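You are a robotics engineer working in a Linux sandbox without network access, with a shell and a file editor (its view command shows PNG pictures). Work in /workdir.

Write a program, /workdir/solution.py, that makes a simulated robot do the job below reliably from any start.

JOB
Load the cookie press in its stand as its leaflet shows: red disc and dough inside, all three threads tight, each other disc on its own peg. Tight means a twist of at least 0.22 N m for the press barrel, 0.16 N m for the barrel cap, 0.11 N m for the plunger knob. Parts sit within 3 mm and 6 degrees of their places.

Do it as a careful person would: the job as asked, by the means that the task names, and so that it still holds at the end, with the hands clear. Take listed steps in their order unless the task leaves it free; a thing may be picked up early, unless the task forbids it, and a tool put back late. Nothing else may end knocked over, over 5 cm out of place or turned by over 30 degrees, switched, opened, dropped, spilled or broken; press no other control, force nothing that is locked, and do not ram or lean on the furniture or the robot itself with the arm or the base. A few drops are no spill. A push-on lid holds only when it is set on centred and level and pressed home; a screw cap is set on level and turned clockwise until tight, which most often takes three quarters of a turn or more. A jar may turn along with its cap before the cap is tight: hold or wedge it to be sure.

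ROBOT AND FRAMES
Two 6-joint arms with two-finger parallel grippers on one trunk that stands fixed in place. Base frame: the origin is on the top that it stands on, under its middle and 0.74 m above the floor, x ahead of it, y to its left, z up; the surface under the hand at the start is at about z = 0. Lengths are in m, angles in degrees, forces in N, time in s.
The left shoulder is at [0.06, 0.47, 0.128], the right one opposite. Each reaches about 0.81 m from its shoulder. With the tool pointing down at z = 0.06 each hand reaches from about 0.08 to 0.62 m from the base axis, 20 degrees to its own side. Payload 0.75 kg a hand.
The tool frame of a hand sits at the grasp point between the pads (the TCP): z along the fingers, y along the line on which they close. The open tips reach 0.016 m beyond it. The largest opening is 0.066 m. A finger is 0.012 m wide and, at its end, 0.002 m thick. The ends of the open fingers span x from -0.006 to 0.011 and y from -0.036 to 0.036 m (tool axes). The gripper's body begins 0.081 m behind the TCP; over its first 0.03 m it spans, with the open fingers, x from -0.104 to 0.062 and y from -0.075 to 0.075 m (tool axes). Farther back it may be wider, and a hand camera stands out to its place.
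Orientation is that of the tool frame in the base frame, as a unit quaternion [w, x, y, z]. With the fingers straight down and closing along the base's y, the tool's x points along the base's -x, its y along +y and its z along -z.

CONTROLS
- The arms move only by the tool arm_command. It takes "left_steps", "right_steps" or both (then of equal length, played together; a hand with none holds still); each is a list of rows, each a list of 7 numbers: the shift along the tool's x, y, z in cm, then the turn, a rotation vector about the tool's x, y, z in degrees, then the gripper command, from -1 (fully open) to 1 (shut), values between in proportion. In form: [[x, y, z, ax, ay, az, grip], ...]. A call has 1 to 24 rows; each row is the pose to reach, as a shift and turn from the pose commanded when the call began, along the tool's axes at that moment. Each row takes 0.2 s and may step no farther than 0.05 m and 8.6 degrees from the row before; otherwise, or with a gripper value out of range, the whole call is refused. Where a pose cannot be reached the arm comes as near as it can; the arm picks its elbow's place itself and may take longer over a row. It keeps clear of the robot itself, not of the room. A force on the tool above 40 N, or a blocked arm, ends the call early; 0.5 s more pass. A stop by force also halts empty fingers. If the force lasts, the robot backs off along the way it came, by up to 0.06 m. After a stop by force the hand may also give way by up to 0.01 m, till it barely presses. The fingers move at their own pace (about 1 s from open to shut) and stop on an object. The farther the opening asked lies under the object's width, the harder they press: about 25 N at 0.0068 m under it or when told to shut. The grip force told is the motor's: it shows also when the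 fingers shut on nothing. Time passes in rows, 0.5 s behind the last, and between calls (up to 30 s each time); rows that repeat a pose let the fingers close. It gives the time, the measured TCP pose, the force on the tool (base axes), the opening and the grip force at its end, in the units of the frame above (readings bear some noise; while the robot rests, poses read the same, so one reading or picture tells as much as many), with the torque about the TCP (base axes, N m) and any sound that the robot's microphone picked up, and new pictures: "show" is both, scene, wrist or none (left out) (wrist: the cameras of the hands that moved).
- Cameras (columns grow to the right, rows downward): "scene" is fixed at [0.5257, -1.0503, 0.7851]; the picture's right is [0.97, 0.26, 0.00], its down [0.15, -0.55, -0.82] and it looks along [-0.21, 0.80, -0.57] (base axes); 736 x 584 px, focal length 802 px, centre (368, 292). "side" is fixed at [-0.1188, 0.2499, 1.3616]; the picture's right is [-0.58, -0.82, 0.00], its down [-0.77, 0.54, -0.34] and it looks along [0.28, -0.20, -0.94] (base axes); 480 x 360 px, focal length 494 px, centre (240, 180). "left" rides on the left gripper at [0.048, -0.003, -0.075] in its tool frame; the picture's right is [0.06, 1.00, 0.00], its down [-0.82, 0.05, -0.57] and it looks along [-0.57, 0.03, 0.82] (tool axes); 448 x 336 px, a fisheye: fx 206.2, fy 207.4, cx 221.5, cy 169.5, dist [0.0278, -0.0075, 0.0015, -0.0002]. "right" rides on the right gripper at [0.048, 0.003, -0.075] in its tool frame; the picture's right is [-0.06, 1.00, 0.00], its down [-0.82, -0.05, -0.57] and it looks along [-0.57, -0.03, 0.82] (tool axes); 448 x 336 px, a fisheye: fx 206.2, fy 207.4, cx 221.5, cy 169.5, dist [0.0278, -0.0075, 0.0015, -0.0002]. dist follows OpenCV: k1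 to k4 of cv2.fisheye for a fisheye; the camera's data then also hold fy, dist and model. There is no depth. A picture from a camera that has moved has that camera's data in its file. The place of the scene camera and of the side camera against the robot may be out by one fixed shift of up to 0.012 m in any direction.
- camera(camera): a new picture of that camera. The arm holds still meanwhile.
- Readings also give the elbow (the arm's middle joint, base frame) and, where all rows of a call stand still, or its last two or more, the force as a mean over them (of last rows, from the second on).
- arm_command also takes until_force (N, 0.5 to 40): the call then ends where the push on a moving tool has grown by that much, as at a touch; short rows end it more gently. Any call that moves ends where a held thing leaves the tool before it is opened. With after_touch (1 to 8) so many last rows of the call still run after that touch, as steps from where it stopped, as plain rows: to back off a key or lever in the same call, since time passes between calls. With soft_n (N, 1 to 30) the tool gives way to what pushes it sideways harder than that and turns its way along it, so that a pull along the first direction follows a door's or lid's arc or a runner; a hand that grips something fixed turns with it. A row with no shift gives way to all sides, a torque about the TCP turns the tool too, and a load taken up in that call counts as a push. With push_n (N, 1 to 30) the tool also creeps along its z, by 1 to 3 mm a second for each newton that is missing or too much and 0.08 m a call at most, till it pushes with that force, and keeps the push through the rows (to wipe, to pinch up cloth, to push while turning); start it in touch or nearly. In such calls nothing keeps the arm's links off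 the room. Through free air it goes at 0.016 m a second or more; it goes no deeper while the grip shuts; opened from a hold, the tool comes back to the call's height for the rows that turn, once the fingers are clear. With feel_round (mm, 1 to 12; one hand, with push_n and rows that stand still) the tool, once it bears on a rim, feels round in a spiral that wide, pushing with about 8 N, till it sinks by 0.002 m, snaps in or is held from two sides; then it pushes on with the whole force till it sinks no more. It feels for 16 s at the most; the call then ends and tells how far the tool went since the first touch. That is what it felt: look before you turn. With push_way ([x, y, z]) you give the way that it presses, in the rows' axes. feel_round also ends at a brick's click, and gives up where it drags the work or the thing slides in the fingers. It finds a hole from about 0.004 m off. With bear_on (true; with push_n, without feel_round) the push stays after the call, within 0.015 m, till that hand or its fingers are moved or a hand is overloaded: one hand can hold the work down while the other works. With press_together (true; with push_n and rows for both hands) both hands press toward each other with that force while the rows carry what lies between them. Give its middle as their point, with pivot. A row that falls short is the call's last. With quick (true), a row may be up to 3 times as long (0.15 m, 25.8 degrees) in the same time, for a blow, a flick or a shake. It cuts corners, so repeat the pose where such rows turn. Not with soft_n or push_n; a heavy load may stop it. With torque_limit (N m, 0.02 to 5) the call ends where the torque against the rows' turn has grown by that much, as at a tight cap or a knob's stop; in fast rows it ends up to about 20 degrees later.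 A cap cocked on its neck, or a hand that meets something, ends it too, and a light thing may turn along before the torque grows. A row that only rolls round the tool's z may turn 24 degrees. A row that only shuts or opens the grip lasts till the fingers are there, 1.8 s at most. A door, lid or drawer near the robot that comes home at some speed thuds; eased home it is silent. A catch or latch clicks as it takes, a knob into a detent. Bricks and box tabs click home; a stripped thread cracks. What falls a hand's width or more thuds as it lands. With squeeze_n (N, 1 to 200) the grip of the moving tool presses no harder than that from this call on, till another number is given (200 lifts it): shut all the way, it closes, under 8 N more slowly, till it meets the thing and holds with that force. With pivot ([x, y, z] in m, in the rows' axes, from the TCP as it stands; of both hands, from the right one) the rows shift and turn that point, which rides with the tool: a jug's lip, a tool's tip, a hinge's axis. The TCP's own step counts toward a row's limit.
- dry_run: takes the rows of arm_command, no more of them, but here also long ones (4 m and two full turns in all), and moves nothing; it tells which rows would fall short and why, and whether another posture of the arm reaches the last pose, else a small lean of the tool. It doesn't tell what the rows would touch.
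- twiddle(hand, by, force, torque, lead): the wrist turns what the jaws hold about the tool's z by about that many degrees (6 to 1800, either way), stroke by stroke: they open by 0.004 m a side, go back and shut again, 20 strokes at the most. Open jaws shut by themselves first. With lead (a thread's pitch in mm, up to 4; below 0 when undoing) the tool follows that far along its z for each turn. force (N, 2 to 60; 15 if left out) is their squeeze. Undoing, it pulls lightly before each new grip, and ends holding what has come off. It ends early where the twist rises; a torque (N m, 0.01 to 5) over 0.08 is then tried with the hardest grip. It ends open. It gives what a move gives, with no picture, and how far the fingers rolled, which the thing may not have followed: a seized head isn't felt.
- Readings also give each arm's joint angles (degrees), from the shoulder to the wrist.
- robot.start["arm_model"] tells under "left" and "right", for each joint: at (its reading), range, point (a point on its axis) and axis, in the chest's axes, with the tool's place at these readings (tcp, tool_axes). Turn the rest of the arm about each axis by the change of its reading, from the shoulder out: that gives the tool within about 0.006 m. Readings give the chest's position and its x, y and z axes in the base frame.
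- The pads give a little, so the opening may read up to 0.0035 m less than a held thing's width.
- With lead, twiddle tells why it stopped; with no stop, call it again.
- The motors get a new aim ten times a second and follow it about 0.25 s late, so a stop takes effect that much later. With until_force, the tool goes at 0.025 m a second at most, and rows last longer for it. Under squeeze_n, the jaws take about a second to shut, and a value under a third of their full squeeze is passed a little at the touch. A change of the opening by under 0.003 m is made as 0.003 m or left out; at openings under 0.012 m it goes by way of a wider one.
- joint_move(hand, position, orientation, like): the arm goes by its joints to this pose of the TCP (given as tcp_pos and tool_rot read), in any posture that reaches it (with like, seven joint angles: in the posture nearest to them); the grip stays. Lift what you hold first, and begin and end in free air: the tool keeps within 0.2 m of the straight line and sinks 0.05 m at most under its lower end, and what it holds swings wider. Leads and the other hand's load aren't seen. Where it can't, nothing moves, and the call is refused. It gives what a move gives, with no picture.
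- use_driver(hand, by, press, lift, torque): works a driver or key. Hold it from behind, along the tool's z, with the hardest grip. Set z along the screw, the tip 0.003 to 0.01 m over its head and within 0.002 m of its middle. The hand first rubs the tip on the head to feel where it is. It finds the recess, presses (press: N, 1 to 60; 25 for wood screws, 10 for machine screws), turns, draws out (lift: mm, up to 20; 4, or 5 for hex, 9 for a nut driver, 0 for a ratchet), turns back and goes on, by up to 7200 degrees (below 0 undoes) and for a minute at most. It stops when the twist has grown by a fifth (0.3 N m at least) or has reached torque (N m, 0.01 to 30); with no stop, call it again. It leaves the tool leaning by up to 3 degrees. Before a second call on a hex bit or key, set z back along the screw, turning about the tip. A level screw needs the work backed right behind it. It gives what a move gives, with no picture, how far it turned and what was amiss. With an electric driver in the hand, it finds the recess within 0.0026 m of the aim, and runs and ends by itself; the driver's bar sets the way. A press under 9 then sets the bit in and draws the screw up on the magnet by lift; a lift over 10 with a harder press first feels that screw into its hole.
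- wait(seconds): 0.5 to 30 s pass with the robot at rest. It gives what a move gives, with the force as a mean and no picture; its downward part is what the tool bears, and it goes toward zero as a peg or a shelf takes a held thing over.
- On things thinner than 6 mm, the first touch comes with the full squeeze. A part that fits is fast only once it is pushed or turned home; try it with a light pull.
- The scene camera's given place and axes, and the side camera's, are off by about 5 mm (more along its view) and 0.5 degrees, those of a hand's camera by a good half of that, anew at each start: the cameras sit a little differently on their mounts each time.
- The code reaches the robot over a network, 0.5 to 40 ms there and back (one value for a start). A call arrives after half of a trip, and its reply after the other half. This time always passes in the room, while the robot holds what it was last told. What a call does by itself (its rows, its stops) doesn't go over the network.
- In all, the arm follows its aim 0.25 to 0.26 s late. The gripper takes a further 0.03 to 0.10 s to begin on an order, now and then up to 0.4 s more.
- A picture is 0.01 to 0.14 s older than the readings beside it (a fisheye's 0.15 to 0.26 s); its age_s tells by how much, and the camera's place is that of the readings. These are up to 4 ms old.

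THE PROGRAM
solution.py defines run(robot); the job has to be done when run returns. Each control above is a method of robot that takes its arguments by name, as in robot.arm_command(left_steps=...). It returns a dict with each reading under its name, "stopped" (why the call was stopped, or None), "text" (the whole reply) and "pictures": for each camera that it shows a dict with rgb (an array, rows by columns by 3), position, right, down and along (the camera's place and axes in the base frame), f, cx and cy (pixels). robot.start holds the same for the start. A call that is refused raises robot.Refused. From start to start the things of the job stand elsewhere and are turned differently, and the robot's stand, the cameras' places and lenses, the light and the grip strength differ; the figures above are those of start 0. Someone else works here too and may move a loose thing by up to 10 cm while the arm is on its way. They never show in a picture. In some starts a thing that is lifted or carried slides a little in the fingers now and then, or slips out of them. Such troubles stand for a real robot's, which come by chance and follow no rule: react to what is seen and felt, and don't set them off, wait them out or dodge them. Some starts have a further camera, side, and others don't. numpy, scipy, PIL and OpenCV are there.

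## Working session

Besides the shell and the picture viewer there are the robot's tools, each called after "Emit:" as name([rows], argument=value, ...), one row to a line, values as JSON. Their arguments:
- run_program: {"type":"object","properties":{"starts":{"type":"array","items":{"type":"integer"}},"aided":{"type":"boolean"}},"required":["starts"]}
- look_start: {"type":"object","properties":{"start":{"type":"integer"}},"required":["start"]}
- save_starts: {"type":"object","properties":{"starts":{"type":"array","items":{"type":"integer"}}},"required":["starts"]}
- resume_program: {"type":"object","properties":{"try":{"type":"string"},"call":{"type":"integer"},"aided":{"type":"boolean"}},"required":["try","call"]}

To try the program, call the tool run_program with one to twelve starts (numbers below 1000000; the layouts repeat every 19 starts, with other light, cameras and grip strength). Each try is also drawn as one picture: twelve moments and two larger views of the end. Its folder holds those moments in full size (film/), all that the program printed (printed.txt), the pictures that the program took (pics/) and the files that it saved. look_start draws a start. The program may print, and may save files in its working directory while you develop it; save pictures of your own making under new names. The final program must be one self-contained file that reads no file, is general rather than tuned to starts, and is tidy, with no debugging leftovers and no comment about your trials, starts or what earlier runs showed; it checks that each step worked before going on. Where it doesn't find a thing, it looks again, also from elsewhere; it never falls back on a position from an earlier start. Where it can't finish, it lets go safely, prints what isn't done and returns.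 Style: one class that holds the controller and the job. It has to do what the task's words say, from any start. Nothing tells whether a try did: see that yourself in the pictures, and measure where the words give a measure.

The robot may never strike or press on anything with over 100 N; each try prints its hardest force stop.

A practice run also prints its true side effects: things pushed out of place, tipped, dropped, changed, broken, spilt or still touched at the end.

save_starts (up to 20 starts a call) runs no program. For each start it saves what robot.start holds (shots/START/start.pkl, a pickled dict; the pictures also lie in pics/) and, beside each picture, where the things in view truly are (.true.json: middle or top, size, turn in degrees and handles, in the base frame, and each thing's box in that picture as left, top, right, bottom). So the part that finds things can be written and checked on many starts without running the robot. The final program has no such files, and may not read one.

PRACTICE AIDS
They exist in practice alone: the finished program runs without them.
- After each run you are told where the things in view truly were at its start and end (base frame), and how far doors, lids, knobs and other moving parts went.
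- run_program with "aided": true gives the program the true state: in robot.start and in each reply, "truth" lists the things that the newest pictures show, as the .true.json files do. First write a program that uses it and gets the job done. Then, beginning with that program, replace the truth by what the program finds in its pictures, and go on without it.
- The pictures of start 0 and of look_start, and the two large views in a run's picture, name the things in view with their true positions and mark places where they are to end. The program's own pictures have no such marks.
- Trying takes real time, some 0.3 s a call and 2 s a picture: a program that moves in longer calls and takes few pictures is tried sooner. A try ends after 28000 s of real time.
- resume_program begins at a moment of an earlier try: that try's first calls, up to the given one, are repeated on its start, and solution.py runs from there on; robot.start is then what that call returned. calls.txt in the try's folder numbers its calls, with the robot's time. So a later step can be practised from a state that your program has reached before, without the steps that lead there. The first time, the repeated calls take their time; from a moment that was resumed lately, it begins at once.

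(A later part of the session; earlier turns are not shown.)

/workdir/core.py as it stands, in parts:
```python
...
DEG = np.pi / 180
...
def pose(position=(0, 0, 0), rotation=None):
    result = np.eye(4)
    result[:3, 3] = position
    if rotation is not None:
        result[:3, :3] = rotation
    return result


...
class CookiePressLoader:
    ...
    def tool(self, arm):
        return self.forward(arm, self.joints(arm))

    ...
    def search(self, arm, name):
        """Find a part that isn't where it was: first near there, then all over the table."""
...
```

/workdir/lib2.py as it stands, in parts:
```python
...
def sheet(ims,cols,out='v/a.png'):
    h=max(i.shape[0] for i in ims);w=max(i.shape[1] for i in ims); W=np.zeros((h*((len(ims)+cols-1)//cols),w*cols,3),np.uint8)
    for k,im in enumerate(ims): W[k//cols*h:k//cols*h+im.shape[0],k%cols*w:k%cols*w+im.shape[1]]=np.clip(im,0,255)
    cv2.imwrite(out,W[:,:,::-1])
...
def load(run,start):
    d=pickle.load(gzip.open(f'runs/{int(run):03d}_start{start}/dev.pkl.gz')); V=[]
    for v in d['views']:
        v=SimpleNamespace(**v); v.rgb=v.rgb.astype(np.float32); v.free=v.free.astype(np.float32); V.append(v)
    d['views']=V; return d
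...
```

Emit:
run_program(starts=[14,17,18,32], aided=true)

```text
start 14: the program ran to its end; ended at 1458 s after 1087 calls; force stops 0; side effects: none; picture: runs/068_start14/film.png
truly, at the start (base frame, m): press stand middle [0.192, -0.065, 0.028], turned -65.0 degrees; nose ring middle [0.14, 0.145, 0.01], turned 114.0 degrees; blue disc middle [0.235, -0.277, 0.016], turned -88.0 degrees; red disc middle [0.309, -0.274, 0.016], turned -88.0 degrees; green disc middle [0.383, -0.271, 0.016], turned -88.0 degrees; yellow disc middle [0.457, -0.268, 0.016], turned -88.0 degrees; chilled dough log middle [0.314, 0.242, 0.034], turned -87.0 degrees; press plunger middle [0.437, 0.222, 0.045], turned -118.0 degrees; press barrel middle [0.388, 0.06, 0.026], turned 10.0 degrees; barrel cap middle [0.391, -0.033, 0.009], turned 92.0 degrees; plunger knob middle [0.465, -0.121, 0.016], turned -58.0 degrees; ribbed drainer middle [0.346, -0.272, 0.007], turned -88.0 degrees; white saucer middle [0.314, 0.242, 0.007], turned -87.0 degrees; press leaflet middle [0.612, 0.11, 0.133], turned -88.0 degrees; cake pillar middle [0.357, -0.53, 0.05], turned -90.0 degrees; sugar bee middle [0.305, -0.53, 0.038], turned 0.0 degrees
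truly, at the end (base frame, m): press stand middle [0.19, -0.061, 0.028], turned -65.0 degrees; nose ring middle [0.161, 0.001, 0.032], turned 105.0 degrees; blue disc middle [0.223, -0.058, 0.041], turned -122.0 degrees; red disc middle [0.162, 0.002, 0.028], turned -53.0 degrees; green disc middle [0.168, -0.085, 0.041], turned 113.0 degrees; yellow disc middle [0.221, -0.13, 0.041], turned -32.0 degrees; chilled dough log middle [0.16, 0.0, 0.061], turned -135.0 degrees; press plunger middle [0.161, 0.002, 0.136], turned -2.0 degrees; press barrel middle [0.161, 0.001, 0.081], turned -80.0 degrees; barrel cap middle [0.161, 0.001, 0.128], turned -72.0 degrees; plunger knob middle [0.161, 0.002, 0.185], turned 135.0 degrees; sugar bee middle [0.253, -0.53, 0.038], turned 0.0 degrees; sugar bee middle [0.305, -0.53, 0.038], turned 0.0 degrees; cake pillar middle [0.357, -0.53, 0.05], turned -90.0 degrees; sugar bee middle [0.253, -0.585, 0.038], turned 0.0 degrees; sugar bee middle [0.305, -0.585, 0.038], turned 0.0 degrees
REFUSED joint_move it found no way there; nothing moved {'position': [0.144, 0.001, 0.227], 'like': [80.149, -5.635, 0.0, 128.977, 2.354, -21.758, -3.
The cookie press is loaded.
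  TRUTH ring [-0.4 -0.1] z22 t0 y105 | red [-0.9  1.2] z25 t0 y-53 | barrel [-0.4 -0.1] z31 t0 y-80 | dough [ 0.  -1.4] z31 t0 y-135 | plunger [-1.4  0.3] z91 t0 y-2 | cap [-0.4 -0.1] z119 t0 y-72 | knob [-1.4  0.3] z169 t0 y135 | blue [-0.8 -0.8] z38 t0 y-122 | green [0.5 1.9] z38 t0 y113 | yellow [-0.4 -1.1] z38 t0 y-32
real 2449 calls 1086 t 1458.4

start 17: the program ran to its end; ended at 1690 s after 1305 calls; force stops 0; side effects: none; picture: runs/068_start17/film.png
truly, at the start (base frame, m): press stand middle [0.31, -0.02, 0.028], turned -90.0 degrees; nose ring middle [0.454, 0.093, 0.01], turned 52.0 degrees; blue disc middle [0.174, -0.288, 0.016], turned -81.0 degrees; red disc middle [0.247, -0.276, 0.016], turned -81.0 degrees; green disc middle [0.32, -0.265, 0.016], turned -81.0 degrees; yellow disc middle [0.393, -0.253, 0.016], turned -81.0 degrees; chilled dough log middle [0.303, 0.274, 0.034], turned -106.0 degrees; press plunger middle [0.449, -0.115, 0.045], turned 23.0 degrees; press barrel middle [0.171, 0.101, 0.026], turned 41.0 degrees; barrel cap middle [0.495, 0.309, 0.009], turned -143.0 degrees; plunger knob middle [0.133, -0.049, 0.016], turned 169.0 degrees; ribbed drainer middle [0.283, -0.271, 0.007], turned -81.0 degrees; white saucer middle [0.303, 0.274, 0.007], turned -106.0 degrees; press leaflet middle [0.623, -0.035, 0.133], turned -90.0 degrees; cake pillar middle [0.357, -0.53, 0.05], turned -90.0 degrees; sugar bee middle [0.305, -0.53, 0.038], turned 0.0 degrees
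truly, at the end (base frame, m): press stand middle [0.309, -0.022, 0.028], turned -90.0 degrees; nose ring middle [0.309, 0.045, 0.032], turned 22.0 degrees; blue disc middle [0.34, -0.034, 0.041], turned -154.0 degrees; red disc middle [0.308, 0.046, 0.028], turned -81.0 degrees; green disc middle [0.278, -0.035, 0.041], turned 100.0 degrees; yellow disc middle [0.308, -0.099, 0.041], turned -51.0 degrees; chilled dough log middle [0.308, 0.043, 0.061], turned -134.0 degrees; press plunger middle [0.309, 0.044, 0.136], turned -145.0 degrees; press barrel middle [0.309, 0.045, 0.081], turned -75.0 degrees; barrel cap middle [0.309, 0.045, 0.128], turned -12.0 degrees; plunger knob middle [0.309, 0.044, 0.185], turned -17.0 degrees; sugar bee middle [0.305, -0.53, 0.038], turned 0.0 degrees; sugar bee middle [0.253, -0.53, 0.038], turned 0.0 degrees; cake pillar middle [0.357, -0.53, 0.05], turned -90.0 degrees; sugar bee middle [0.305, -0.585, 0.038], turned 0.0 degrees; sugar bee middle [0.253, -0.585, 0.038], turned 0.0 degrees
REFUSED joint_move it found no way there; nothing moved {'position': [0.288, 0.044, 0.224], 'like': [60.534, -4.26, 0.0, 127.2, -8.919, -20.378, 1.05]
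REFUSED joint_move it found no way there; nothing moved {'position': [0.305, 0.057, 0.182], 'like': [61.353, 31.383, 0.0, 56.601, 11.607, 70.58, -36.2
REFUSED joint_move it found no way there; nothing moved {'position': [0.305, 0.057, 0.182], 'like': [61.353, 31.383, 0.0, 56.601, 11.607, 70.58, -36.2
REFUSED joint_move it found no way there; nothing moved {'position': [0.305, 0.057, 0.182], 'like': [61.353, 31.383, 0.0, 56.601, 11.607, 70.58, -36.2
REFUSED joint_move it found no way there; nothing moved {'position': [0.31, 0.049, 0.193], 'like': [60.457, 29.667, 0.0, 57.553, 11.764, 70.706, -36.7
REFUSED joint_move it found no way there; nothing moved {'position': [0.308, 0.052, 0.188], 'like': [66.221, 34.005, 0.0, 49.581, -4.756, 78.118, 14.7
REFUSED joint_move it found no way there; nothing moved {'position': [0.308, 0.054, 0.191], 'like': [69.104, 36.179, 0.0, 45.596, -13.017, 81.827, 40.
REFUSED joint_move it found no way there; nothing moved {'position': [0.31, 0.049, 0.193], 'like': [60.457, 29.667, 0.0, 57.553, 11.764, 70.706, -36.7
REFUSED joint_move it found no way there; nothing moved {'position': [0.31, 0.049, 0.193], 'like': [60.457, 29.667, 0.0, 57.553, 11.764, 70.706, -36.7
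REFUSED joint_move it found no way there; nothing moved {'position': [0.31, 0.051, 0.192], 'like': [60.512, 30.051, 0.0, 57.048, 11.738, 70.805, -36.6
REFUSED joint_move it found no way there; nothing moved {'position': [0.31, 0.051, 0.192], 'like': [60.512, 30.051, 0.0, 57.048, 11.738, 70.805, -36.6
REFUSED joint_move it found no way there; nothing moved {'position': [0.31, 0.051, 0.192], 'like': [60.512, 30.051, 0.0, 57.048, 11.738, 70.805, -36.6
  TRUTH ring [1. 0.] z22 t0 y22 | red [ 0. -1.] z25 t0 y-81 | barrel [1. 0.] z31 t0 y-75 | dough [ 3. -1.] z31 t0 y-134 | plunger [2. 0.] z91 t0 y-145 | cap [1. 0.] z119 t0 y-12 | knob [2. 0.] z169 t0 y-17 | blue [ 0. -1.] z38 t0 y-154 | green [1. 1.] z38 t0 y100 | yellow [ 1. -1.] z38 t0 y-51
real 2637 calls 1281 t 1690.3

start 18: the program ran to its end; ended at 1693 s after 1415 calls; force stops 0; side effects: none; picture: runs/068_start18/film.png
truly, at the start (base frame, m): press stand middle [0.259, 0.034, 0.028], turned -93.0 degrees; nose ring middle [0.12, 0.03, 0.01], turned 37.0 degrees; blue disc middle [0.152, -0.216, 0.016], turned -87.0 degrees; red disc middle [0.226, -0.212, 0.016], turned -87.0 degrees; green disc middle [0.3, -0.209, 0.016], turned -87.0 degrees; yellow disc middle [0.374, -0.205, 0.016], turned -87.0 degrees; chilled dough log middle [0.207, 0.379, 0.034], turned -84.0 degrees; press plunger middle [0.373, 0.065, 0.045], turned 7.0 degrees; press barrel middle [0.045, 0.183, 0.026], turned 121.0 degrees; barrel cap middle [0.397, -0.047, 0.009], turned -37.0 degrees; plunger knob middle [0.083, -0.057, 0.016], turned 102.0 degrees; ribbed drainer middle [0.263, -0.21, 0.007], turned -87.0 degrees; press leaflet middle [0.584, 0.07, 0.133], turned -90.0 degrees; white saucer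 middle [0.207, 0.379, 0.007], turned -84.0 degrees; cake pillar middle [0.307, -0.48, 0.05], turned -90.0 degrees; sugar bee middle [0.255, -0.48, 0.038], turned 0.0 degrees
truly, at the end (base frame, m): press stand middle [0.264, 0.03, 0.028], turned -93.0 degrees; nose ring middle [0.269, 0.097, 0.032], turned 3.0 degrees; blue disc middle [0.152, -0.216, 0.016], turned -87.0 degrees; red disc middle [0.269, 0.097, 0.028], turned -69.0 degrees; green disc middle [0.3, -0.209, 0.016], turned -87.0 degrees; yellow disc middle [0.374, -0.205, 0.016], turned -87.0 degrees; chilled dough log middle [0.207, 0.379, 0.034], turned -84.0 degrees; press plunger middle [0.373, 0.065, 0.045], turned 7.0 degrees; press barrel middle [0.269, 0.098, 0.081], turned 150.0 degrees; barrel cap middle [0.397, -0.047, 0.009], turned -37.0 degrees; plunger knob middle [0.083, -0.057, 0.016], turned 102.0 degrees; cake pillar middle [0.307, -0.48, 0.05], turned -90.0 degrees; sugar bee middle [0.255, -0.48, 0.038], turned 0.0 degrees; sugar bee middle [0.203, -0.48, 0.038], turned 0.0 degrees; cake pillar middle [0.307, -0.535, 0.05], turned -90.0 degrees; sugar bee middle [0.255, -0.535, 0.038], turned 0.0 degrees
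REFUSED joint_move it found no way there; nothing moved {'position': [0.255, 0.106, 0.23], 'like': [62.739, -17.78, 0.0, 140.716, 5.523, -21.88, -2.31
Trying again: the barrel part is not in its place.
Trying again: the barrel part is not in its place.
Trying again: the barrel part is not in its place.
Trying again: the barrel part does not come tight.
REFUSED joint_move it found no way there; nothing moved {'position': [0.367, 0.151, 0.486], 'like': [29.677, -16.01, 0.0, 103.737, -74.157, -40.414, 2
Trying again: the barrel part does not come tight.
Trying again: the barrel part does not come tight.
Trying again: the barrel part does not come tight.
Giving up: the barrel part does not come tight.
Not done: screw the barrel part, put the dough part, put the plunger part, put the cap part, screw the cap part, put the knob part, screw the knob par
  TRUTH ring [0.8 1.5] z22 t0 y3 | red [0.8 1.5] z25 t0 y-69 | barrel [-0.2  1.4] z31 t180 y150
real 3310 calls 1413 t 1692.6

start 32: the program ran to its end; ended at 1668 s after 1298 calls; force stops 0; side effects: none; picture: runs/068_start32/film.png
truly, at the start (base frame, m): press stand middle [0.241, -0.046, 0.028], turned 9.0 degrees; nose ring middle [0.406, 0.095, 0.01], turned -21.0 degrees; blue disc middle [0.234, -0.275, 0.016], turned -67.0 degrees; red disc middle [0.302, -0.247, 0.016], turned -67.0 degrees; green disc middle [0.371, -0.219, 0.016], turned -67.0 degrees; yellow disc middle [0.439, -0.19, 0.016], turned -67.0 degrees; chilled dough log middle [0.289, 0.189, 0.034], turned -88.0 degrees; press plunger middle [0.448, -0.029, 0.045], turned -17.0 degrees; press barrel middle [0.459, 0.343, 0.026], turned 53.0 degrees; barrel cap middle [0.261, 0.293, 0.009], turned 171.0 degrees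; plunger knob middle [0.269, 0.085, 0.016], turned 110.0 degrees; white saucer middle [0.289, 0.189, 0.007], turned -88.0 degrees; ribbed drainer middle [0.336, -0.233, 0.007], turned -67.0 degrees; press leaflet middle [0.626, 0.059, 0.133], turned -91.0 degrees; sugar bee middle [0.305, -0.53, 0.038], turned 0.0 degrees; cake pillar middle [0.357, -0.53, 0.05], turned -90.0 degrees
truly, at the end (base frame, m): press stand middle [0.242, -0.044, 0.028], turned 8.0 degrees; nose ring middle [0.174, -0.053, 0.032], turned -65.0 degrees; blue disc middle [0.25, -0.011, 0.041], turned -44.0 degrees; red disc middle [0.174, -0.053, 0.028], turned -40.0 degrees; green disc middle [0.258, -0.074, 0.041], turned -164.0 degrees; yellow disc middle [0.316, -0.034, 0.041], turned -59.0 degrees; chilled dough log middle [0.174, -0.053, 0.061], turned -144.0 degrees; press plunger middle [0.175, -0.052, 0.136], turned 172.0 degrees; press barrel middle [0.174, -0.053, 0.081], turned -85.0 degrees; barrel cap middle [0.174, -0.053, 0.128], turned -48.0 degrees; plunger knob middle [0.175, -0.052, 0.185], turned -108.0 degrees; sugar bee middle [0.305, -0.53, 0.038], turned 0.0 degrees; sugar bee middle [0.253, -0.53, 0.038], turned 0.0 degrees; cake pillar middle [0.357, -0.53, 0.05], turned -90.0 degrees; sugar bee middle [0.305, -0.585, 0.038], turned 0.0 degrees; sugar bee middle [0.253, -0.585, 0.038], turned 0.0 degrees
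REFUSED joint_move it found no way there; nothing moved {'position': [0.165, -0.068, 0.185], 'like': [81.77, 21.676, 0.0, 72.073, -8.818, 62.019, 28.8
REFUSED joint_move it found no way there; nothing moved {'position': [0.165, -0.068, 0.185], 'like': [81.77, 21.676, 0.0, 72.073, -8.818, 62.019, 28.8
REFUSED joint_move it found no way there; nothing moved {'position': [0.165, -0.068, 0.185], 'like': [81.77, 21.676, 0.0, 72.073, -8.818, 62.019, 28.8
Trying again: the knob part does not sit in its place.
The cookie press is loaded.
  TRUTH ring [-0.6  0.6] z22 t0 y-65 | red [-0.6  0.6] z25 t0 y-40 | barrel [-0.6  0.6] z31 t0 y-85 | dough [-0.6  0.6] z31 t0 y-144 | plunger [0.5 1.4] z91 t0 y172 | cap [-0.6  0.6] z119 t0 y-48 | knob [0.5 1.4] z169 t0 y-108 | blue [ 0.5 -0.4] z38 t0 y-44 | green [-0.3  0.1] z38 t0 y-164 | yellow [-1.3 -0.4] z38 t0 y-59
real 2849 calls 1295 t 1667.5
```

```bash
cd /workdir && grep -n "" runs/068_start18/log.txt | cut -c1-230 | sed -n 20,130p
```

```text
20:   [179] stand True 0.95/59 err [-1.3  1.4  0.1] -0.0
21:   [179] sight ring 0.88/159 0.88/159 err [-2.3  1.4  0.1] tilt 0.2
22:   [185] held red 0.88/159 0.98/53 change [ 0.2  0.5 -0.1] 0.2 err [-1.7  1.4 -1.2] foot 52.8 tilt 0.5 1 F [-0.8, -0.5, 0.5]
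23:   [185] moved? False 0.96/46 [ 0.4  0.4 -0.3]
24:   [185] sight ring 0.77/60 0.77/60 err [-1.1  0.7  0.1] tilt 0.3
25:   [190] held red 0.77/60 0.98/51 change [-0.1  0.1 -0.2] 0.5 err [-1.6  1.2 -1.7] foot 41.3 tilt 0.6 1 F [-1.7, -4.7, -1.2]
26:   [195] stand True 0.97/86 err [-0.9  1.8 -0.1] 0.1
27:   [195] seated? ring True 0.70/153[-0.4 -1.1 -2.3]t0.4 0.72/153[-0.7 -2.2 -1.5]t1.3
28:   [198] stand True 0.95/84 err [-0.9  1.8 -0.1] -0.0
29:   [198] seated? red True red [1.9 0.5] z25 t0 y-44
30:  TRUTH ring [ 0.9 -0.5] z22 t0 y21 | red [1.9 0.5] z25 t0 y-44
31:== checkpoint red call 199 t=232.3
32: plan barrel 0.27 left lean 75
33:   [208] sight barrel 1.00/84 1.00/84 err [-1.9  0.9  0.9] tilt 90.0
34:   [211] sight barrel 1.00/84 1.00/84 err [-2.   0.6  1.1] tilt 90.0
35:   [217] held barrel 1.00/84 1.00/76 change [ 0.2  0.2 -0.2] 0.2 err [-1.6  0.4  1.4] foot 101.6 tilt 90.3 90 F [-0.3, -0.4, -2.2]
36:   [222] stand True 0.93/60 err [-6.  -0.7  4.9] 0.2
37:   [222] sight ring 0.63/160 0.63/160 err [-3.2  0.7  2.6] tilt 1.5
38:REFUSED joint_move it found no way there; nothing moved {'position': [0.255, 0.106, 0.23], 'like': [62.739, -17.78, 0.0, 140.716, 5.523, -21.88, -2.315]}
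39:   [229] held barrel 0.63/160 0.99/76 change [-0.9  0.   1. ] 0.0 err [-0.8  2.6 -1. ] foot 59.0 tilt 0.3 179 F [-0.2, -0.2, 1.1]
40:   [229] moved? False 0.68/56 [ 5.6  0.6 -4.2]
41:   [234] held barrel 0.68/56 0.99/76 change [ 0.1  0.1 -0.1] 2.1 err [-0.8  1.8 -0.6] foot 41.4 tilt 0.6 180 F [1.0, -1.5, 8.5]
42:   [237] stand True 0.93/90 err [-0.8  1.7 -0.2] 0.0
43:   [238] sight ring 0.87/50 0.87/50 err [-2.   0.1  0. ] tilt 0.2
44:   [238] caught? True 0.68/76 0.22/72 [np.float64(36.7), np.float64(33.1)] barrel [ 3.9 -0.4] z42 t180 y119
45:   [249] stand True 0.85/157 err [-0.9  2.  -0.1] 0.2
46:   [249] seated? barrel False 1.00/69[ 1.   0.6 -5.7]t0.2 0.99/68[ 0.5  0.7 -4.6]t0.7
47:   [252] stand True 0.86/161 err [-0.6  1.9 -0.3] 0.0
48:   [252] seated? barrel True 1.00/68[ 0.1  0.5 -4. ]t0.1 1.00/68[-0.1  0.4 -3.4]t0.3
49:  TRUTH ring [ 0.9 -0.5] z22 t0 y21 | red [1.9 0.5] z25 t0 y-44 | barrel [ 0.9 -0.5] z31 t180 y116
50:== checkpoint barrel call 253 t=300.0
51: plan screw barrel 6.71 right lean 35 stroke 110 holder [-35.  26. 117. -77.  68. 140.] lean 65
52:   [260] stand True 0.87/74 err [-1.1  1.9  0.3] 0.4
53:   [260] sight barrel 0.55/76 0.99/76 err [-3.3  5.6  3.2] tilt 2.3
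54:   [270] sight barrel 0.34/31 0.30/30 err None tilt None
55:Trying again: the barrel part is not in its place.
56: plan screw barrel 6.71 right lean 35 stroke 110 holder [-34.  26. 118. -77.  68. 141.] lean 65
57:   [284] stand True 0.85/73 err [-1.8  1.9  0.1] 0.6
58:   [284] sight barrel 0.99/76 0.99/76 err [-4.1  5.8  3.1] tilt 2.4
59:   [295] sight barrel 0.21/31 0.37/30 err None tilt None
60:Trying again: the barrel part is not in its place.
61: plan screw barrel 6.71 right lean 35 stroke 110 holder [-34.  25. 119. -77.  68. 141.] lean 65
62:   [309] stand True 0.82/74 err [-1.6  2.6 -0.1] 0.8
63:   [309] sight barrel 0.99/76 0.99/76 err [-3.   6.8  3. ] tilt 2.3
64:   [321] sight barrel 0.33/32 0.30/30 err None tilt None
65:Trying again: the barrel part is not in its place.
66: plan screw barrel 6.71 right lean 35 stroke 110 holder [-34.  25. 119. -77.  68. 141.] lean 65
67:   [335] stand True 0.86/72 err [-0.7  1.7  0.1] 0.3
68:   [335] sight barrel 1.00/76 0.68/76 err [-3.   6.3  3.1] tilt 2.4
69:   [350] sight barrel 0.29/31 1.00/28 err [-0.  -1.2  4.7] tilt 0.6
70:   [360] stroke 110 False wind run Fz 1.0 Mz 0.08 gf 27.3 27.3  TRUTH barrel [-0.   1.8] z31 t180 y-9 | ring [-0.   0.8] z22 t0 y3
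71:   [365] sight barrel 0.92/37 0.94/36 err [ 0.2 -1.7  4.6] tilt 1.0
72:   [374] stroke 110 False wind run Fz -0.2 Mz 0.1 gf 27.0 27.0  TRUTH barrel [1.  1.8] z31 t180 y-118 | ring [1.  0.8] z22 t0 y2
73:   [379] sight barrel 1.00/33 1.00/33 err [-0.2 -1.3  3.7] tilt 0.9
74:   [387] stroke 110 False wind run Fz 0.6 Mz 0.11 gf 26.7 26.8  TRUTH barrel [1.  1.8] z31 t180 y132 | ring [-0.   0.8] z22 t0 y2
75:   [392] sight barrel 0.95/41 0.95/41 err [ 0.4 -0.1  2.7] tilt 0.8
76:   [400] stroke 110 False wind run Fz 0.1 Mz 0.09 gf 27.1 27.2  TRUTH barrel [-0.   1.8] z31 t180 y22 | ring [-0.   1.8] z22 t0 y1
77:   [405] sight barrel 0.93/40 0.93/40 err [ 0.3 -0.2  1.8] tilt 0.5
78:   [413] stroke 89 False wind run Fz 1.8 Mz 0.07 gf 27.3 27.4  TRUTH barrel [-1.   1.8] z31 t180 y-67 | ring [-1.   0.8] z22 t0 y1
79:   [418] sight barrel 0.90/50 0.90/50 err [-0.7  1.3  0.9] tilt 0.4
80:   wind barrel False M [4, 5, 7, -1, 8, 4, 2, 3, 0, 2, 6, -4, -2, 4, 3, -1, 7, 6, 8, 7, 4, 7, 10, 7, 11, 7] H [3, 5, 3, 1, 4] F [1, 1, 1, 1, 3, 2, 4, 2, 2]
81:   [453] stroke 99 False wind wind Fz 3.4 Mz 0.07 gf 27.4 26.4  TRUTH barrel [-2.   0.8] z31 t180 y-167 | ring [-1.   0.8] z22 t0 y1
82:   [458] sight barrel 0.93/43 0.93/43 err [-0.4  1.   0.1] tilt 0.2
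83:   wind barrel False M [7, 7, 4, 0, 6, 1, 1, 6, 4, 2, 4, 10, 4, 2, 0, 8, 3, 1, 6, 9, 2, 4, 3, 7, 5, 7] H [0, 0, 3, -3, 0] F [1, 1, 1, 1, 7, 1, 0, 0, 0]
84:   [491] stroke 100 False wind wind Fz -0.4 Mz 0.07 gf 26.9 26.3  TRUTH barrel [-2.   1.8] z31 t180 y94 | ring [-1.   1.8] z22 t0 y1
85:   [496] sight barrel 1.00/30 1.00/30 err [-1.1  0.3  0.1] tilt 0.1
86:   wind barrel False M [6, 0, 3, 0, 4, 2, 3, -2, 4, -2, 0, -4, -4, 4, -1, 3, 4, 4, 3, 6, 6, 1, 4, 6, 6, 6] H [2, 2, 0, 4, 3] F [0, 0, 1, 0, 5, 1, 1, 0, 2]
87:   [529] stroke 100 False wind wind Fz 1.2 Mz 0.06 gf 26.5 27.1  TRUTH barrel [-0.   0.8] z31 t180 y-7 | ring [-1.   0.8] z22 t0 y1
88:   [534] sight barrel 0.97/31 0.97/31 err [-0.4  0.8  0.1] tilt 0.1
89:   wind barrel False M [4, 6, -4, 5, -1, 3, 0, 4, 0, 1, 2, 4, 8, 5, 1, 1, 2, 5, -1, 6, 0, 0, 6, 6, 6, 6] H [2, 5, 1, 4, 1] F [1, 1, 0, 1, 4, 0, 0, 2, 0]
90:   [567] stroke 100 False wind wind Fz 0.1 Mz 0.06 gf 27.1 27.2  TRUTH barrel [-0.   0.8] z31 t180 y-106 | ring [-0.   0.8] z22 t0 y1
91:Trying again: the barrel part does not come tight.
92: plan screw barrel 6.55 right lean 22 stroke 80 holder [-41.  16. 138.  64. -51. -26.] lean 65
93:   [584] stand True 0.85/73 err [-0.9  2.3  0.2] 0.0
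94:   [584] sight barrel 1.00/76 1.00/76 err [-1.5  2.7 -0.3] tilt 0.6
95:REFUSED joint_move it found no way there; nothing moved {'position': [0.367, 0.151, 0.486], 'like': [29.677, -16.01, 0.0, 103.737, -74.157, -40.414, 27.234]}
96:   [594] sight barrel 1.00/20 1.00/20 err [-1.2  1.4  0.1] tilt 0.0
97:   wind barrel False M [3, 0, 0, 4, 4, 4, 1, 3, 9, 6, 3, -4, 2, 1, 4, 2, 4, 1, 2, 3, 4] H [3, 1, -2, 2, 4] F [3, 1, 1, 1, 1, -1, 0]
98:   [623] stroke 80 False wind wind Fz -0.2 Mz 0.04 gf 26.4 26.6  TRUTH barrel [1.9 0.7] z31 t180 y175 | ring [0.9 0.7] z22 t0 y2
99:   [628] sight barrel 1.00/24 1.00/24 err [-0.4  1.3  0.2] tilt 0.1
100:   wind barrel False M [3, 0, 4, 1, 0, 5, -1, 4, 0, 1, 7, 0, 2, 7, 3, 1, 4, 5, 1, 3, 2] H [3, 1, 0, 4, 3] F [2, 0, 1, 2, 6, 0, 1]
101:   [656] stroke 80 False wind wind Fz 2.5 Mz 0.02 gf 26.3 26.8  TRUTH barrel [0.9 1.7] z31 t180 y95 | ring [0.9 0.7] z22 t0 y2
102:   [661] sight barrel 1.00/24 1.00/24 err [-0.8  0.7  0.2] tilt 0.1
103:   wind barrel False M [4, 6, 5, 2, 6, 3, 5, 8, 3, 2, 3, -1, 3, 1, 6, 2, 4, 2, 3, 7, 4] H [0, 2, -5, -1, 0] F [1, 1, 3, 1, 3, 0, 2]
104:   [690] stroke 80 False wind wind Fz 1.9 Mz 0.04 gf 27.0 26.7  TRUTH barrel [1.9 0.7] z31 t180 y15 | ring [0.9 0.7] z22 t0 y2
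105:   [695] sight barrel 1.00/26 1.00/26 err [-0.1  1.3  0.2] tilt 0.1
106:   wind barrel False M [5, 0, 5, 1, 6, 2, 1, 2, 1, 2, 5, 2, 4, 3, 3, -1, 3, -2, 3, 2, 2] H [-1, 3, -1, -1, 2] F [0, 1, 1, 0, 0, -1, -2]
107:   [723] stroke 80 False wind wind Fz -0.6 Mz 0.02 gf 27.1 27.1  TRUTH barrel [0.9 2.7] z31 t180 y-65 | ring [0.9 1.7] z22 t0 y2
108:   [728] sight barrel 1.00/24 1.00/24 err [-1.   1.2  0.2] tilt 0.1
109:   wind barrel False M [0, 5, 2, 5, -1, 2, 1, 1, 0, 0, -2, 1, -6, 8, 1, 2, -1, 2, 2, 6, 4] H [-2, -1, 2, 2, 1] F [2, 2, 2, 1, 0, 0, 0]
110:   [757] stroke 80 False wind wind Fz 0.4 Mz 0.04 gf 26.4 27.0  TRUTH barrel [-0.1  1.6] z31 t180 y-146 | ring [-0.1  1.6] z22 t0 y2
111:Trying again: the barrel part does not come tight.
112: plan screw barrel 6.71 right lean 35 stroke 110 holder [-35.  26. 117. -77.  68. 140.] lean 65
113:   [774] stand True 0.79/82 err [-0.5  2.3  0.3] 0.4
114:   [774] sight barrel 1.00/80 1.00/80 err [-2.   3.2 -0.3] tilt 0.5
115:   [782] sight barrel 1.00/30 1.00/30 err [-1.   1.2  0.2] tilt 0.1
116:   wind barrel False M [-1, 4, 5, 5, 0, 3, 3, 3, 1, 2, 0, 0, 2, 1, 2, 1, 2, 2, 6, 5, 4, 4, 5, 3, 7, 4] H [8, 4, 7, 8, 5] F [1, 1, 1, 2, 1, 1, 1, 0, 1]
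117:   [816] stroke 100 False wind wind Fz 0.8 Mz 0.04 gf 26.8 26.7  TRUTH barrel [-0.1  0.6] z31 t180 y114 | ring [0.9 0.7] z22 t0 y2
118:   [821] sight barrel 0.97/36 0.97/36 err [-0.6  0.7  0.1] tilt 0.3
119:   wind barrel False M [4, 5, 3, 4, 4, 5, 7, 9, 4, 3, 7, 1, 0, 5, 4, -1, 3, 3, -1, 4, 7, 2, 8, 5, 2, 7] H [8, 7, 6, 9, 8] F [1, 1, 1, 0, 0, 1, 1, 0, 0]
120:   [854] stroke 100 False wind wind Fz 0.8 Mz 0.07 gf 26.3 26.7  TRUTH barrel [-0.  -0.4] z31 t180 y13 | ring [-0.1  0.6] z22 t0 y2
121:   [859] sight barrel 0.97/35 0.94/35 err [-0.3  1.   0.1] tilt 0.3
122:   wind barrel False M [3, 2, 5, 4, 5, 4, 8, -2, 2, 4, 6, 0, 4, 5, 2, 3, -3, 0, 3, 1, 4, 2, 4, 4, 6, 6] H [2, 4, 4, 4, 3] F [0, 0, 1, 0, 6, 1, 0, 1, 1]
123:   [893] stroke 100 False wind wind Fz 0.2 Mz 0.06 gf 26.9 26.8  TRUTH barrel [-1.1  1.6] z31 t180 y-87 | ring [-0.1  0.6] z22 t0 y3
124:   [898] sight barrel 1.00/33 1.00/33 err [-0.9  0.6  0.1] tilt 0.2
125:   wind barrel False M [6, 10, 7, 7, 1, 5, 9, 3, 3, 1, 2, 8, 16, 6, 1, 2, 4, 3, -2, 0, 4, 7, 10, 5, 4, 3] H [2, -4, -4, 2, -2] F [1, 2, 2, 1, 10, 1, 0, 1, 0]
126:   [931] stroke 100 False wind wind Fz -0.1 Mz 0.03 gf 27.2 27.0  TRUTH barrel [-0.1  1.6] z31 t180 y173 | ring [-0.1  0.6] z22 t0 y2
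127:   [936] sight barrel 0.97/34 0.97/34 err [-0.6  1.1  0.1] tilt 0.2
128:   wind barrel False M [5, 4, 2, 3, 0, 6, 7, 6, 4, -5, 4, -3, 0, 3, 3, 2, 3, 4, 5, 6, 8, 4, 5, 9, 5, 6] H [1, 1, 1, 0, 2] F [1, 1, 2, 1, 2, 1, 1, 1, 2]
129:   [969] stroke 100 False wind wind Fz 2.2 Mz 0.06 gf 26.7 27.0  TRUTH barrel [-1.1  1.6] z31 t180 y73 | ring [-0.1  1.6] z22 t0 y2
130:Trying again: the barrel part does not come tight.
```

```bash
cd /workdir && grep -h "caught?" runs/0[56]*/log.txt | cut -c1-160; cat devbase.py
```

```text
   [252] caught? True 1.00/76 0.62/72 [np.float64(35.8), np.float64(37.9)] barrel [-0.7  2. ] z35 t0 y135
   [404] caught? False 0.27/76 1.00/75 [np.float64(37.7), np.float64(30.8)] barrel [1.7 0.2] z31 t180 y124
   [461] caught? True 1.00/76 0.21/73 [np.float64(36.5), np.float64(32.4)] barrel [0.7 0.1] z35 t0 y131
   [261] caught? False 0.50/76 1.00/72 [np.float64(31.5), np.float64(31.5)] barrel [1. 2.] z31 t180 y120
   [317] caught? True 1.00/72 0.18/71 [np.float64(37.0), np.float64(32.8)] barrel [ 1.  -0.2] z35 t0 y112
   [313] caught? False 0.40/76 1.00/76 [np.float64(28.5), np.float64(31.1)] barrel [ 1.2 -0.6] z31 t179 y103
   [371] caught? True 1.00/72 0.49/73 [np.float64(36.8), np.float64(38.5)] barrel [0.8 1.6] z35 t0 y-112
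   [295] caught? True 0.99/75 0.20/76 [np.float64(37.0), np.float64(33.6)] barrel [-0.2  0.2] z35 t0 y106
   [292] caught? True 1.00/74 0.12/72 [np.float64(36.9), np.float64(34.3)] barrel [-0.1  1.1] z35 t0 y107
   [304] caught? True 1.00/74 0.52/72 [np.float64(36.8), np.float64(38.1)] barrel [-0.2 -1.2] z35 t0 y104
   [282] caught? False 0.14/72 1.00/72 [np.float64(38.4), np.float64(30.3)] barrel [ 2. -1.] z31 t180 y106
   [333] caught? True 1.00/72 0.09/72 [np.float64(37.2), np.float64(34.8)] barrel [2. 0.] z35 t0 y98
   [256] caught? True 0.99/75 0.57/72 [np.float64(37.0), np.float64(36.8)] barrel [ 1.8 -0. ] z35 t1 y108
   [275] caught? True 1.00/73 0.13/72 [np.float64(36.8), np.float64(33.2)] barrel [1. 0.] z35 t0 y120
   [238] caught? True 0.68/76 0.22/72 [np.float64(36.7), np.float64(33.1)] barrel [ 3.9 -0.4] z42 t180 y119
   [254] caught? True 1.00/72 0.11/72 [np.float64(37.1), np.float64(34.4)] barrel [ 0.1 -0.4] z35 t0 y112
import pickle, time, traceback, copy, sys
np.set_printoptions(suppress=True, linewidth=200, precision=2)
class Spy:
    """logs calls"""
    def __init__(s, robot):
        s._r=robot; s.start=robot.start; s.Refused=robot.Refused; s.n=0; s.log=[]; s.truth={}
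        for t in robot.start.get('truth') or []: s.truth[t['name']]=t
    def __getattr__(s, name):
        f=getattr(s._r,name)
        def g(**k):
            try: o=f(**k)
            except s.Refused as e:
                print('REFUSED',name,e,{a:np.round(b,3).tolist() for a,b in k.items() if a in('position','like')}); raise
            s.n+=1
            for t in o.get('truth') or []: s.truth[t['name']]=t
            s.log.append((s.n,name,k,{a:b for a,b in o.items() if a not in('pictures','truth')}))
            extra=[l for l in o['text'].split('\n') if not l.startswith(('t:','left_','right_','chest','taken')) and 'joints allow' not in l]
            if extra and name!='dry_run': print(f'   [{s.n} {name} t={o.get("t")}]',' | '.join(extra)[:400])
            return o
        return g
class Dev(CookiePressLoader):
    def __init__(s, robot):
        s.views=[]
        super().__init__(Spy(robot))
    def look(s, arm, *a, **k):
        v=super().look(arm,*a,**k); v.n=s.robot.n; v.held=arm.held; v.grasp=arm.grasp; v.gap=arm.gap
        d=dict(vars(v)); d['arm']=arm.name; d['rgb']=np.clip(v.rgb,0,255).astype(np.uint8); d['free']=v.free.astype(np.uint8); d['truth']=dict(s.robot.truth); d['stand']=s.stand; d['places']=dict(s.places); d['t']=s.reply['t']
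        s.views.append(d)
        return v
    def dump(s):
        import gzip
        with gzip.open('dev.pkl.gz','wb',compresslevel=1) as f: pickle.dump(dict(views=s.views,log=s.robot.log,start={k:v for k,v in s.robot.start.items() if k!='pictures'},arms=s.arms),f)
    def checkpoint(s,tag):
        d={k:v for k,v in vars(s).items() if k not in('robot','views')}
        for a in s.arms: a.view=None
        pickle.dump((d,s.robot.n,s.robot.truth),open(f'ck_{tag}.pkl','wb')); print(f'== checkpoint {tag} call {s.robot.n} t={s.reply["t"]}')
    @classmethod
    def restore(cls,robot,path):
        s=cls.__new__(cls); d,n,truth=pickle.load(open(path,'rb')); vars(s).update(d); s.robot=Spy(robot); s.robot.n=n; s.robot.truth=truth; s.views=[]
        return s
    NAMES=dict(stand='press stand',ring='nose ring',barrel='press barrel',dough='chilled dough log',plunger='press plunger',cap='barrel cap',knob='plunger knob',leaflet='press leaflet',red='red disc',blue='blue disc',green='green disc',yellow='yellow disc',saucer='white saucer',drainer='ribbed drainer')
    def true(s,name): return s.robot.truth.get(s.NAMES[name])
    def true_frame(s,name):
        t=s.true(name)
        if t is None: return None
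        R=turn_z(t['yaw']*DEG)@turn_y(t['tilt']*DEG) if t['tilt']>45 else turn_z(t['yaw']*DEG)
        return pose(np.array(t['centre'])-R[:,2]*PARTS[name].height/2,R)
    def cheat(s):
        for n in PARTS:
            f=s.true_frame(n)
            if f is not None: s.places[n]=f
        t=s.true('leaflet')
        if t: s.leaflet=on_table(t['centre'][0],t['centre'][1],(t['yaw']+90)*DEG)@on_table(-0.0965,0)
    def tell(s,*names,cam='scene'):
        s.robot.camera(camera=cam)
        for n in names:
            t=s.true(n); print('   truth',n,{k:v for k,v in t.items() if k not in('name','box','size')})
    def say(s,arm,tag=''):
        r=s.reply; T=s.tool(arm)
        print(f'{tag} [{s.robot.n}] t={r["t"]} tcp {(T[:3,3]*1000).round(1)} z-axis {(T[:2,2]/DEG).round(1)} F {r[arm.name+"_wrist_force"]} M {r[arm.name+"_wrist_torque"]} gap {arm.gap*1000:.1f} gf {r[arm.name+"_gripper_force"]} stop {r["stopped"]}')
```

```bash
cd /workdir && grep -h "seated? barrel" runs/06*/log.txt | cut -c1-160; echo; grep -h "\] stand " runs/06[78]*/log.txt | python3 -c "
import sys,re,numpy as np
E=[]
for l in sys.stdin:
    m=re.search(r'stand (\w+) ([\d.]+)/(\d+) err \[(.*)\]',l); e=list(map(float,m.group(4).split())); E.append((float(m.group(2)),int(m.group(3)),*e))
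E=np.array(E); print(len(E),'z pct',np.percentile(E[:,4],[0,1,5,25,50,75,95,99,100])); print(E[np.abs(E[:,4])>1.5])
"; python3 - <<'EOF'
from lib2 import *
d=load(68,18)
for v in d['views']:
    if v.n in(222,229,234,237): print(v.n,v.arm,(v.read/DEG).round(),v.tool[:3,3].round(3),v.pose[:3,3].round(3))
sheet([v.rgb[::-1,::-1] for v in d['views'] if v.n in(222,229,234,237)],2)
print([( (a.offsets/DEG).round(1),a.mount) for a in d['arms']])
EOF
```

```text
   [302] seated? barrel True 1.00/71[-0.   2.1 -2.5]t0.2 1.00/72[ 0.3  1.3 -5. ]t1.2
   [299] seated? barrel True 1.00/67[ 0.8  1.8 -2. ]t0.2 1.00/68[ 0.6  1.2 -3.5]t0.8
   [311] seated? barrel True 1.00/70[ 0.8  1.7 -2.1]t0.2 1.00/70[ 0.8  1.1 -4. ]t0.8
   [340] seated? barrel True 1.00/70[ 0.5  2.2 -2.2]t0.2 1.00/72[ 0.6  1.4 -4.4]t1.1
   [263] seated? barrel True 1.00/70[ 0.2  2.1 -1.9]t0.2 1.00/70[ 0.4  1.3 -4.3]t1.1
   [282] seated? barrel True 1.00/67[ 0.5  1.4 -1.9]t0.1 1.00/68[ 0.7  1.2 -2.6]t0.3
   [249] seated? barrel False 1.00/69[ 1.   0.6 -5.7]t0.2 0.99/68[ 0.5  0.7 -4.6]t0.7
   [252] seated? barrel True 1.00/68[ 0.1  0.5 -4. ]t0.1 1.00/68[-0.1  0.4 -3.4]t0.3
   [261] seated? barrel True 1.00/68[ 0.5  2.  -2.2]t0.1 1.00/71[ 0.7  1.3 -4.2]t0.9

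210 z pct [-0.7 -0.6 -0.4 -0.1  0.   0.3  0.8  1.   4.9]
[[  0.93  60.    -6.    -0.7    4.9 ]
 [  0.68 106.    -6.4    1.4    3.4 ]]
222 left [-75.  22.  78.  -1.  79. -15.] [0.18 0.02 0.13] [0.16 0.07 0.21]
229 left [-63.  -2. 147.  -5. -43.   2.] [0.26 0.11 0.13] [0.22 0.18 0.1 ]
234 left [-63.   4. 148.  -4. -50.   1.] [0.26 0.1  0.11] [0.22 0.18 0.08]
237 right [71. 17. 84. -2. 48. -2.] [0.24 0.04 0.17] [ 0.21 -0.04  0.21]
[(array([0.1, 0.6, 0.2, 1. , 1. , 0.7]), array([ 0.  , -0.  , -0.  , -0.01,  0.01,  0.  ])), (array([-0.3,  0.1, -0. ,  1.9, -0.4,  1.9]), array([ 0.,  0., -0., -0.,  0.,  0.]))]
```

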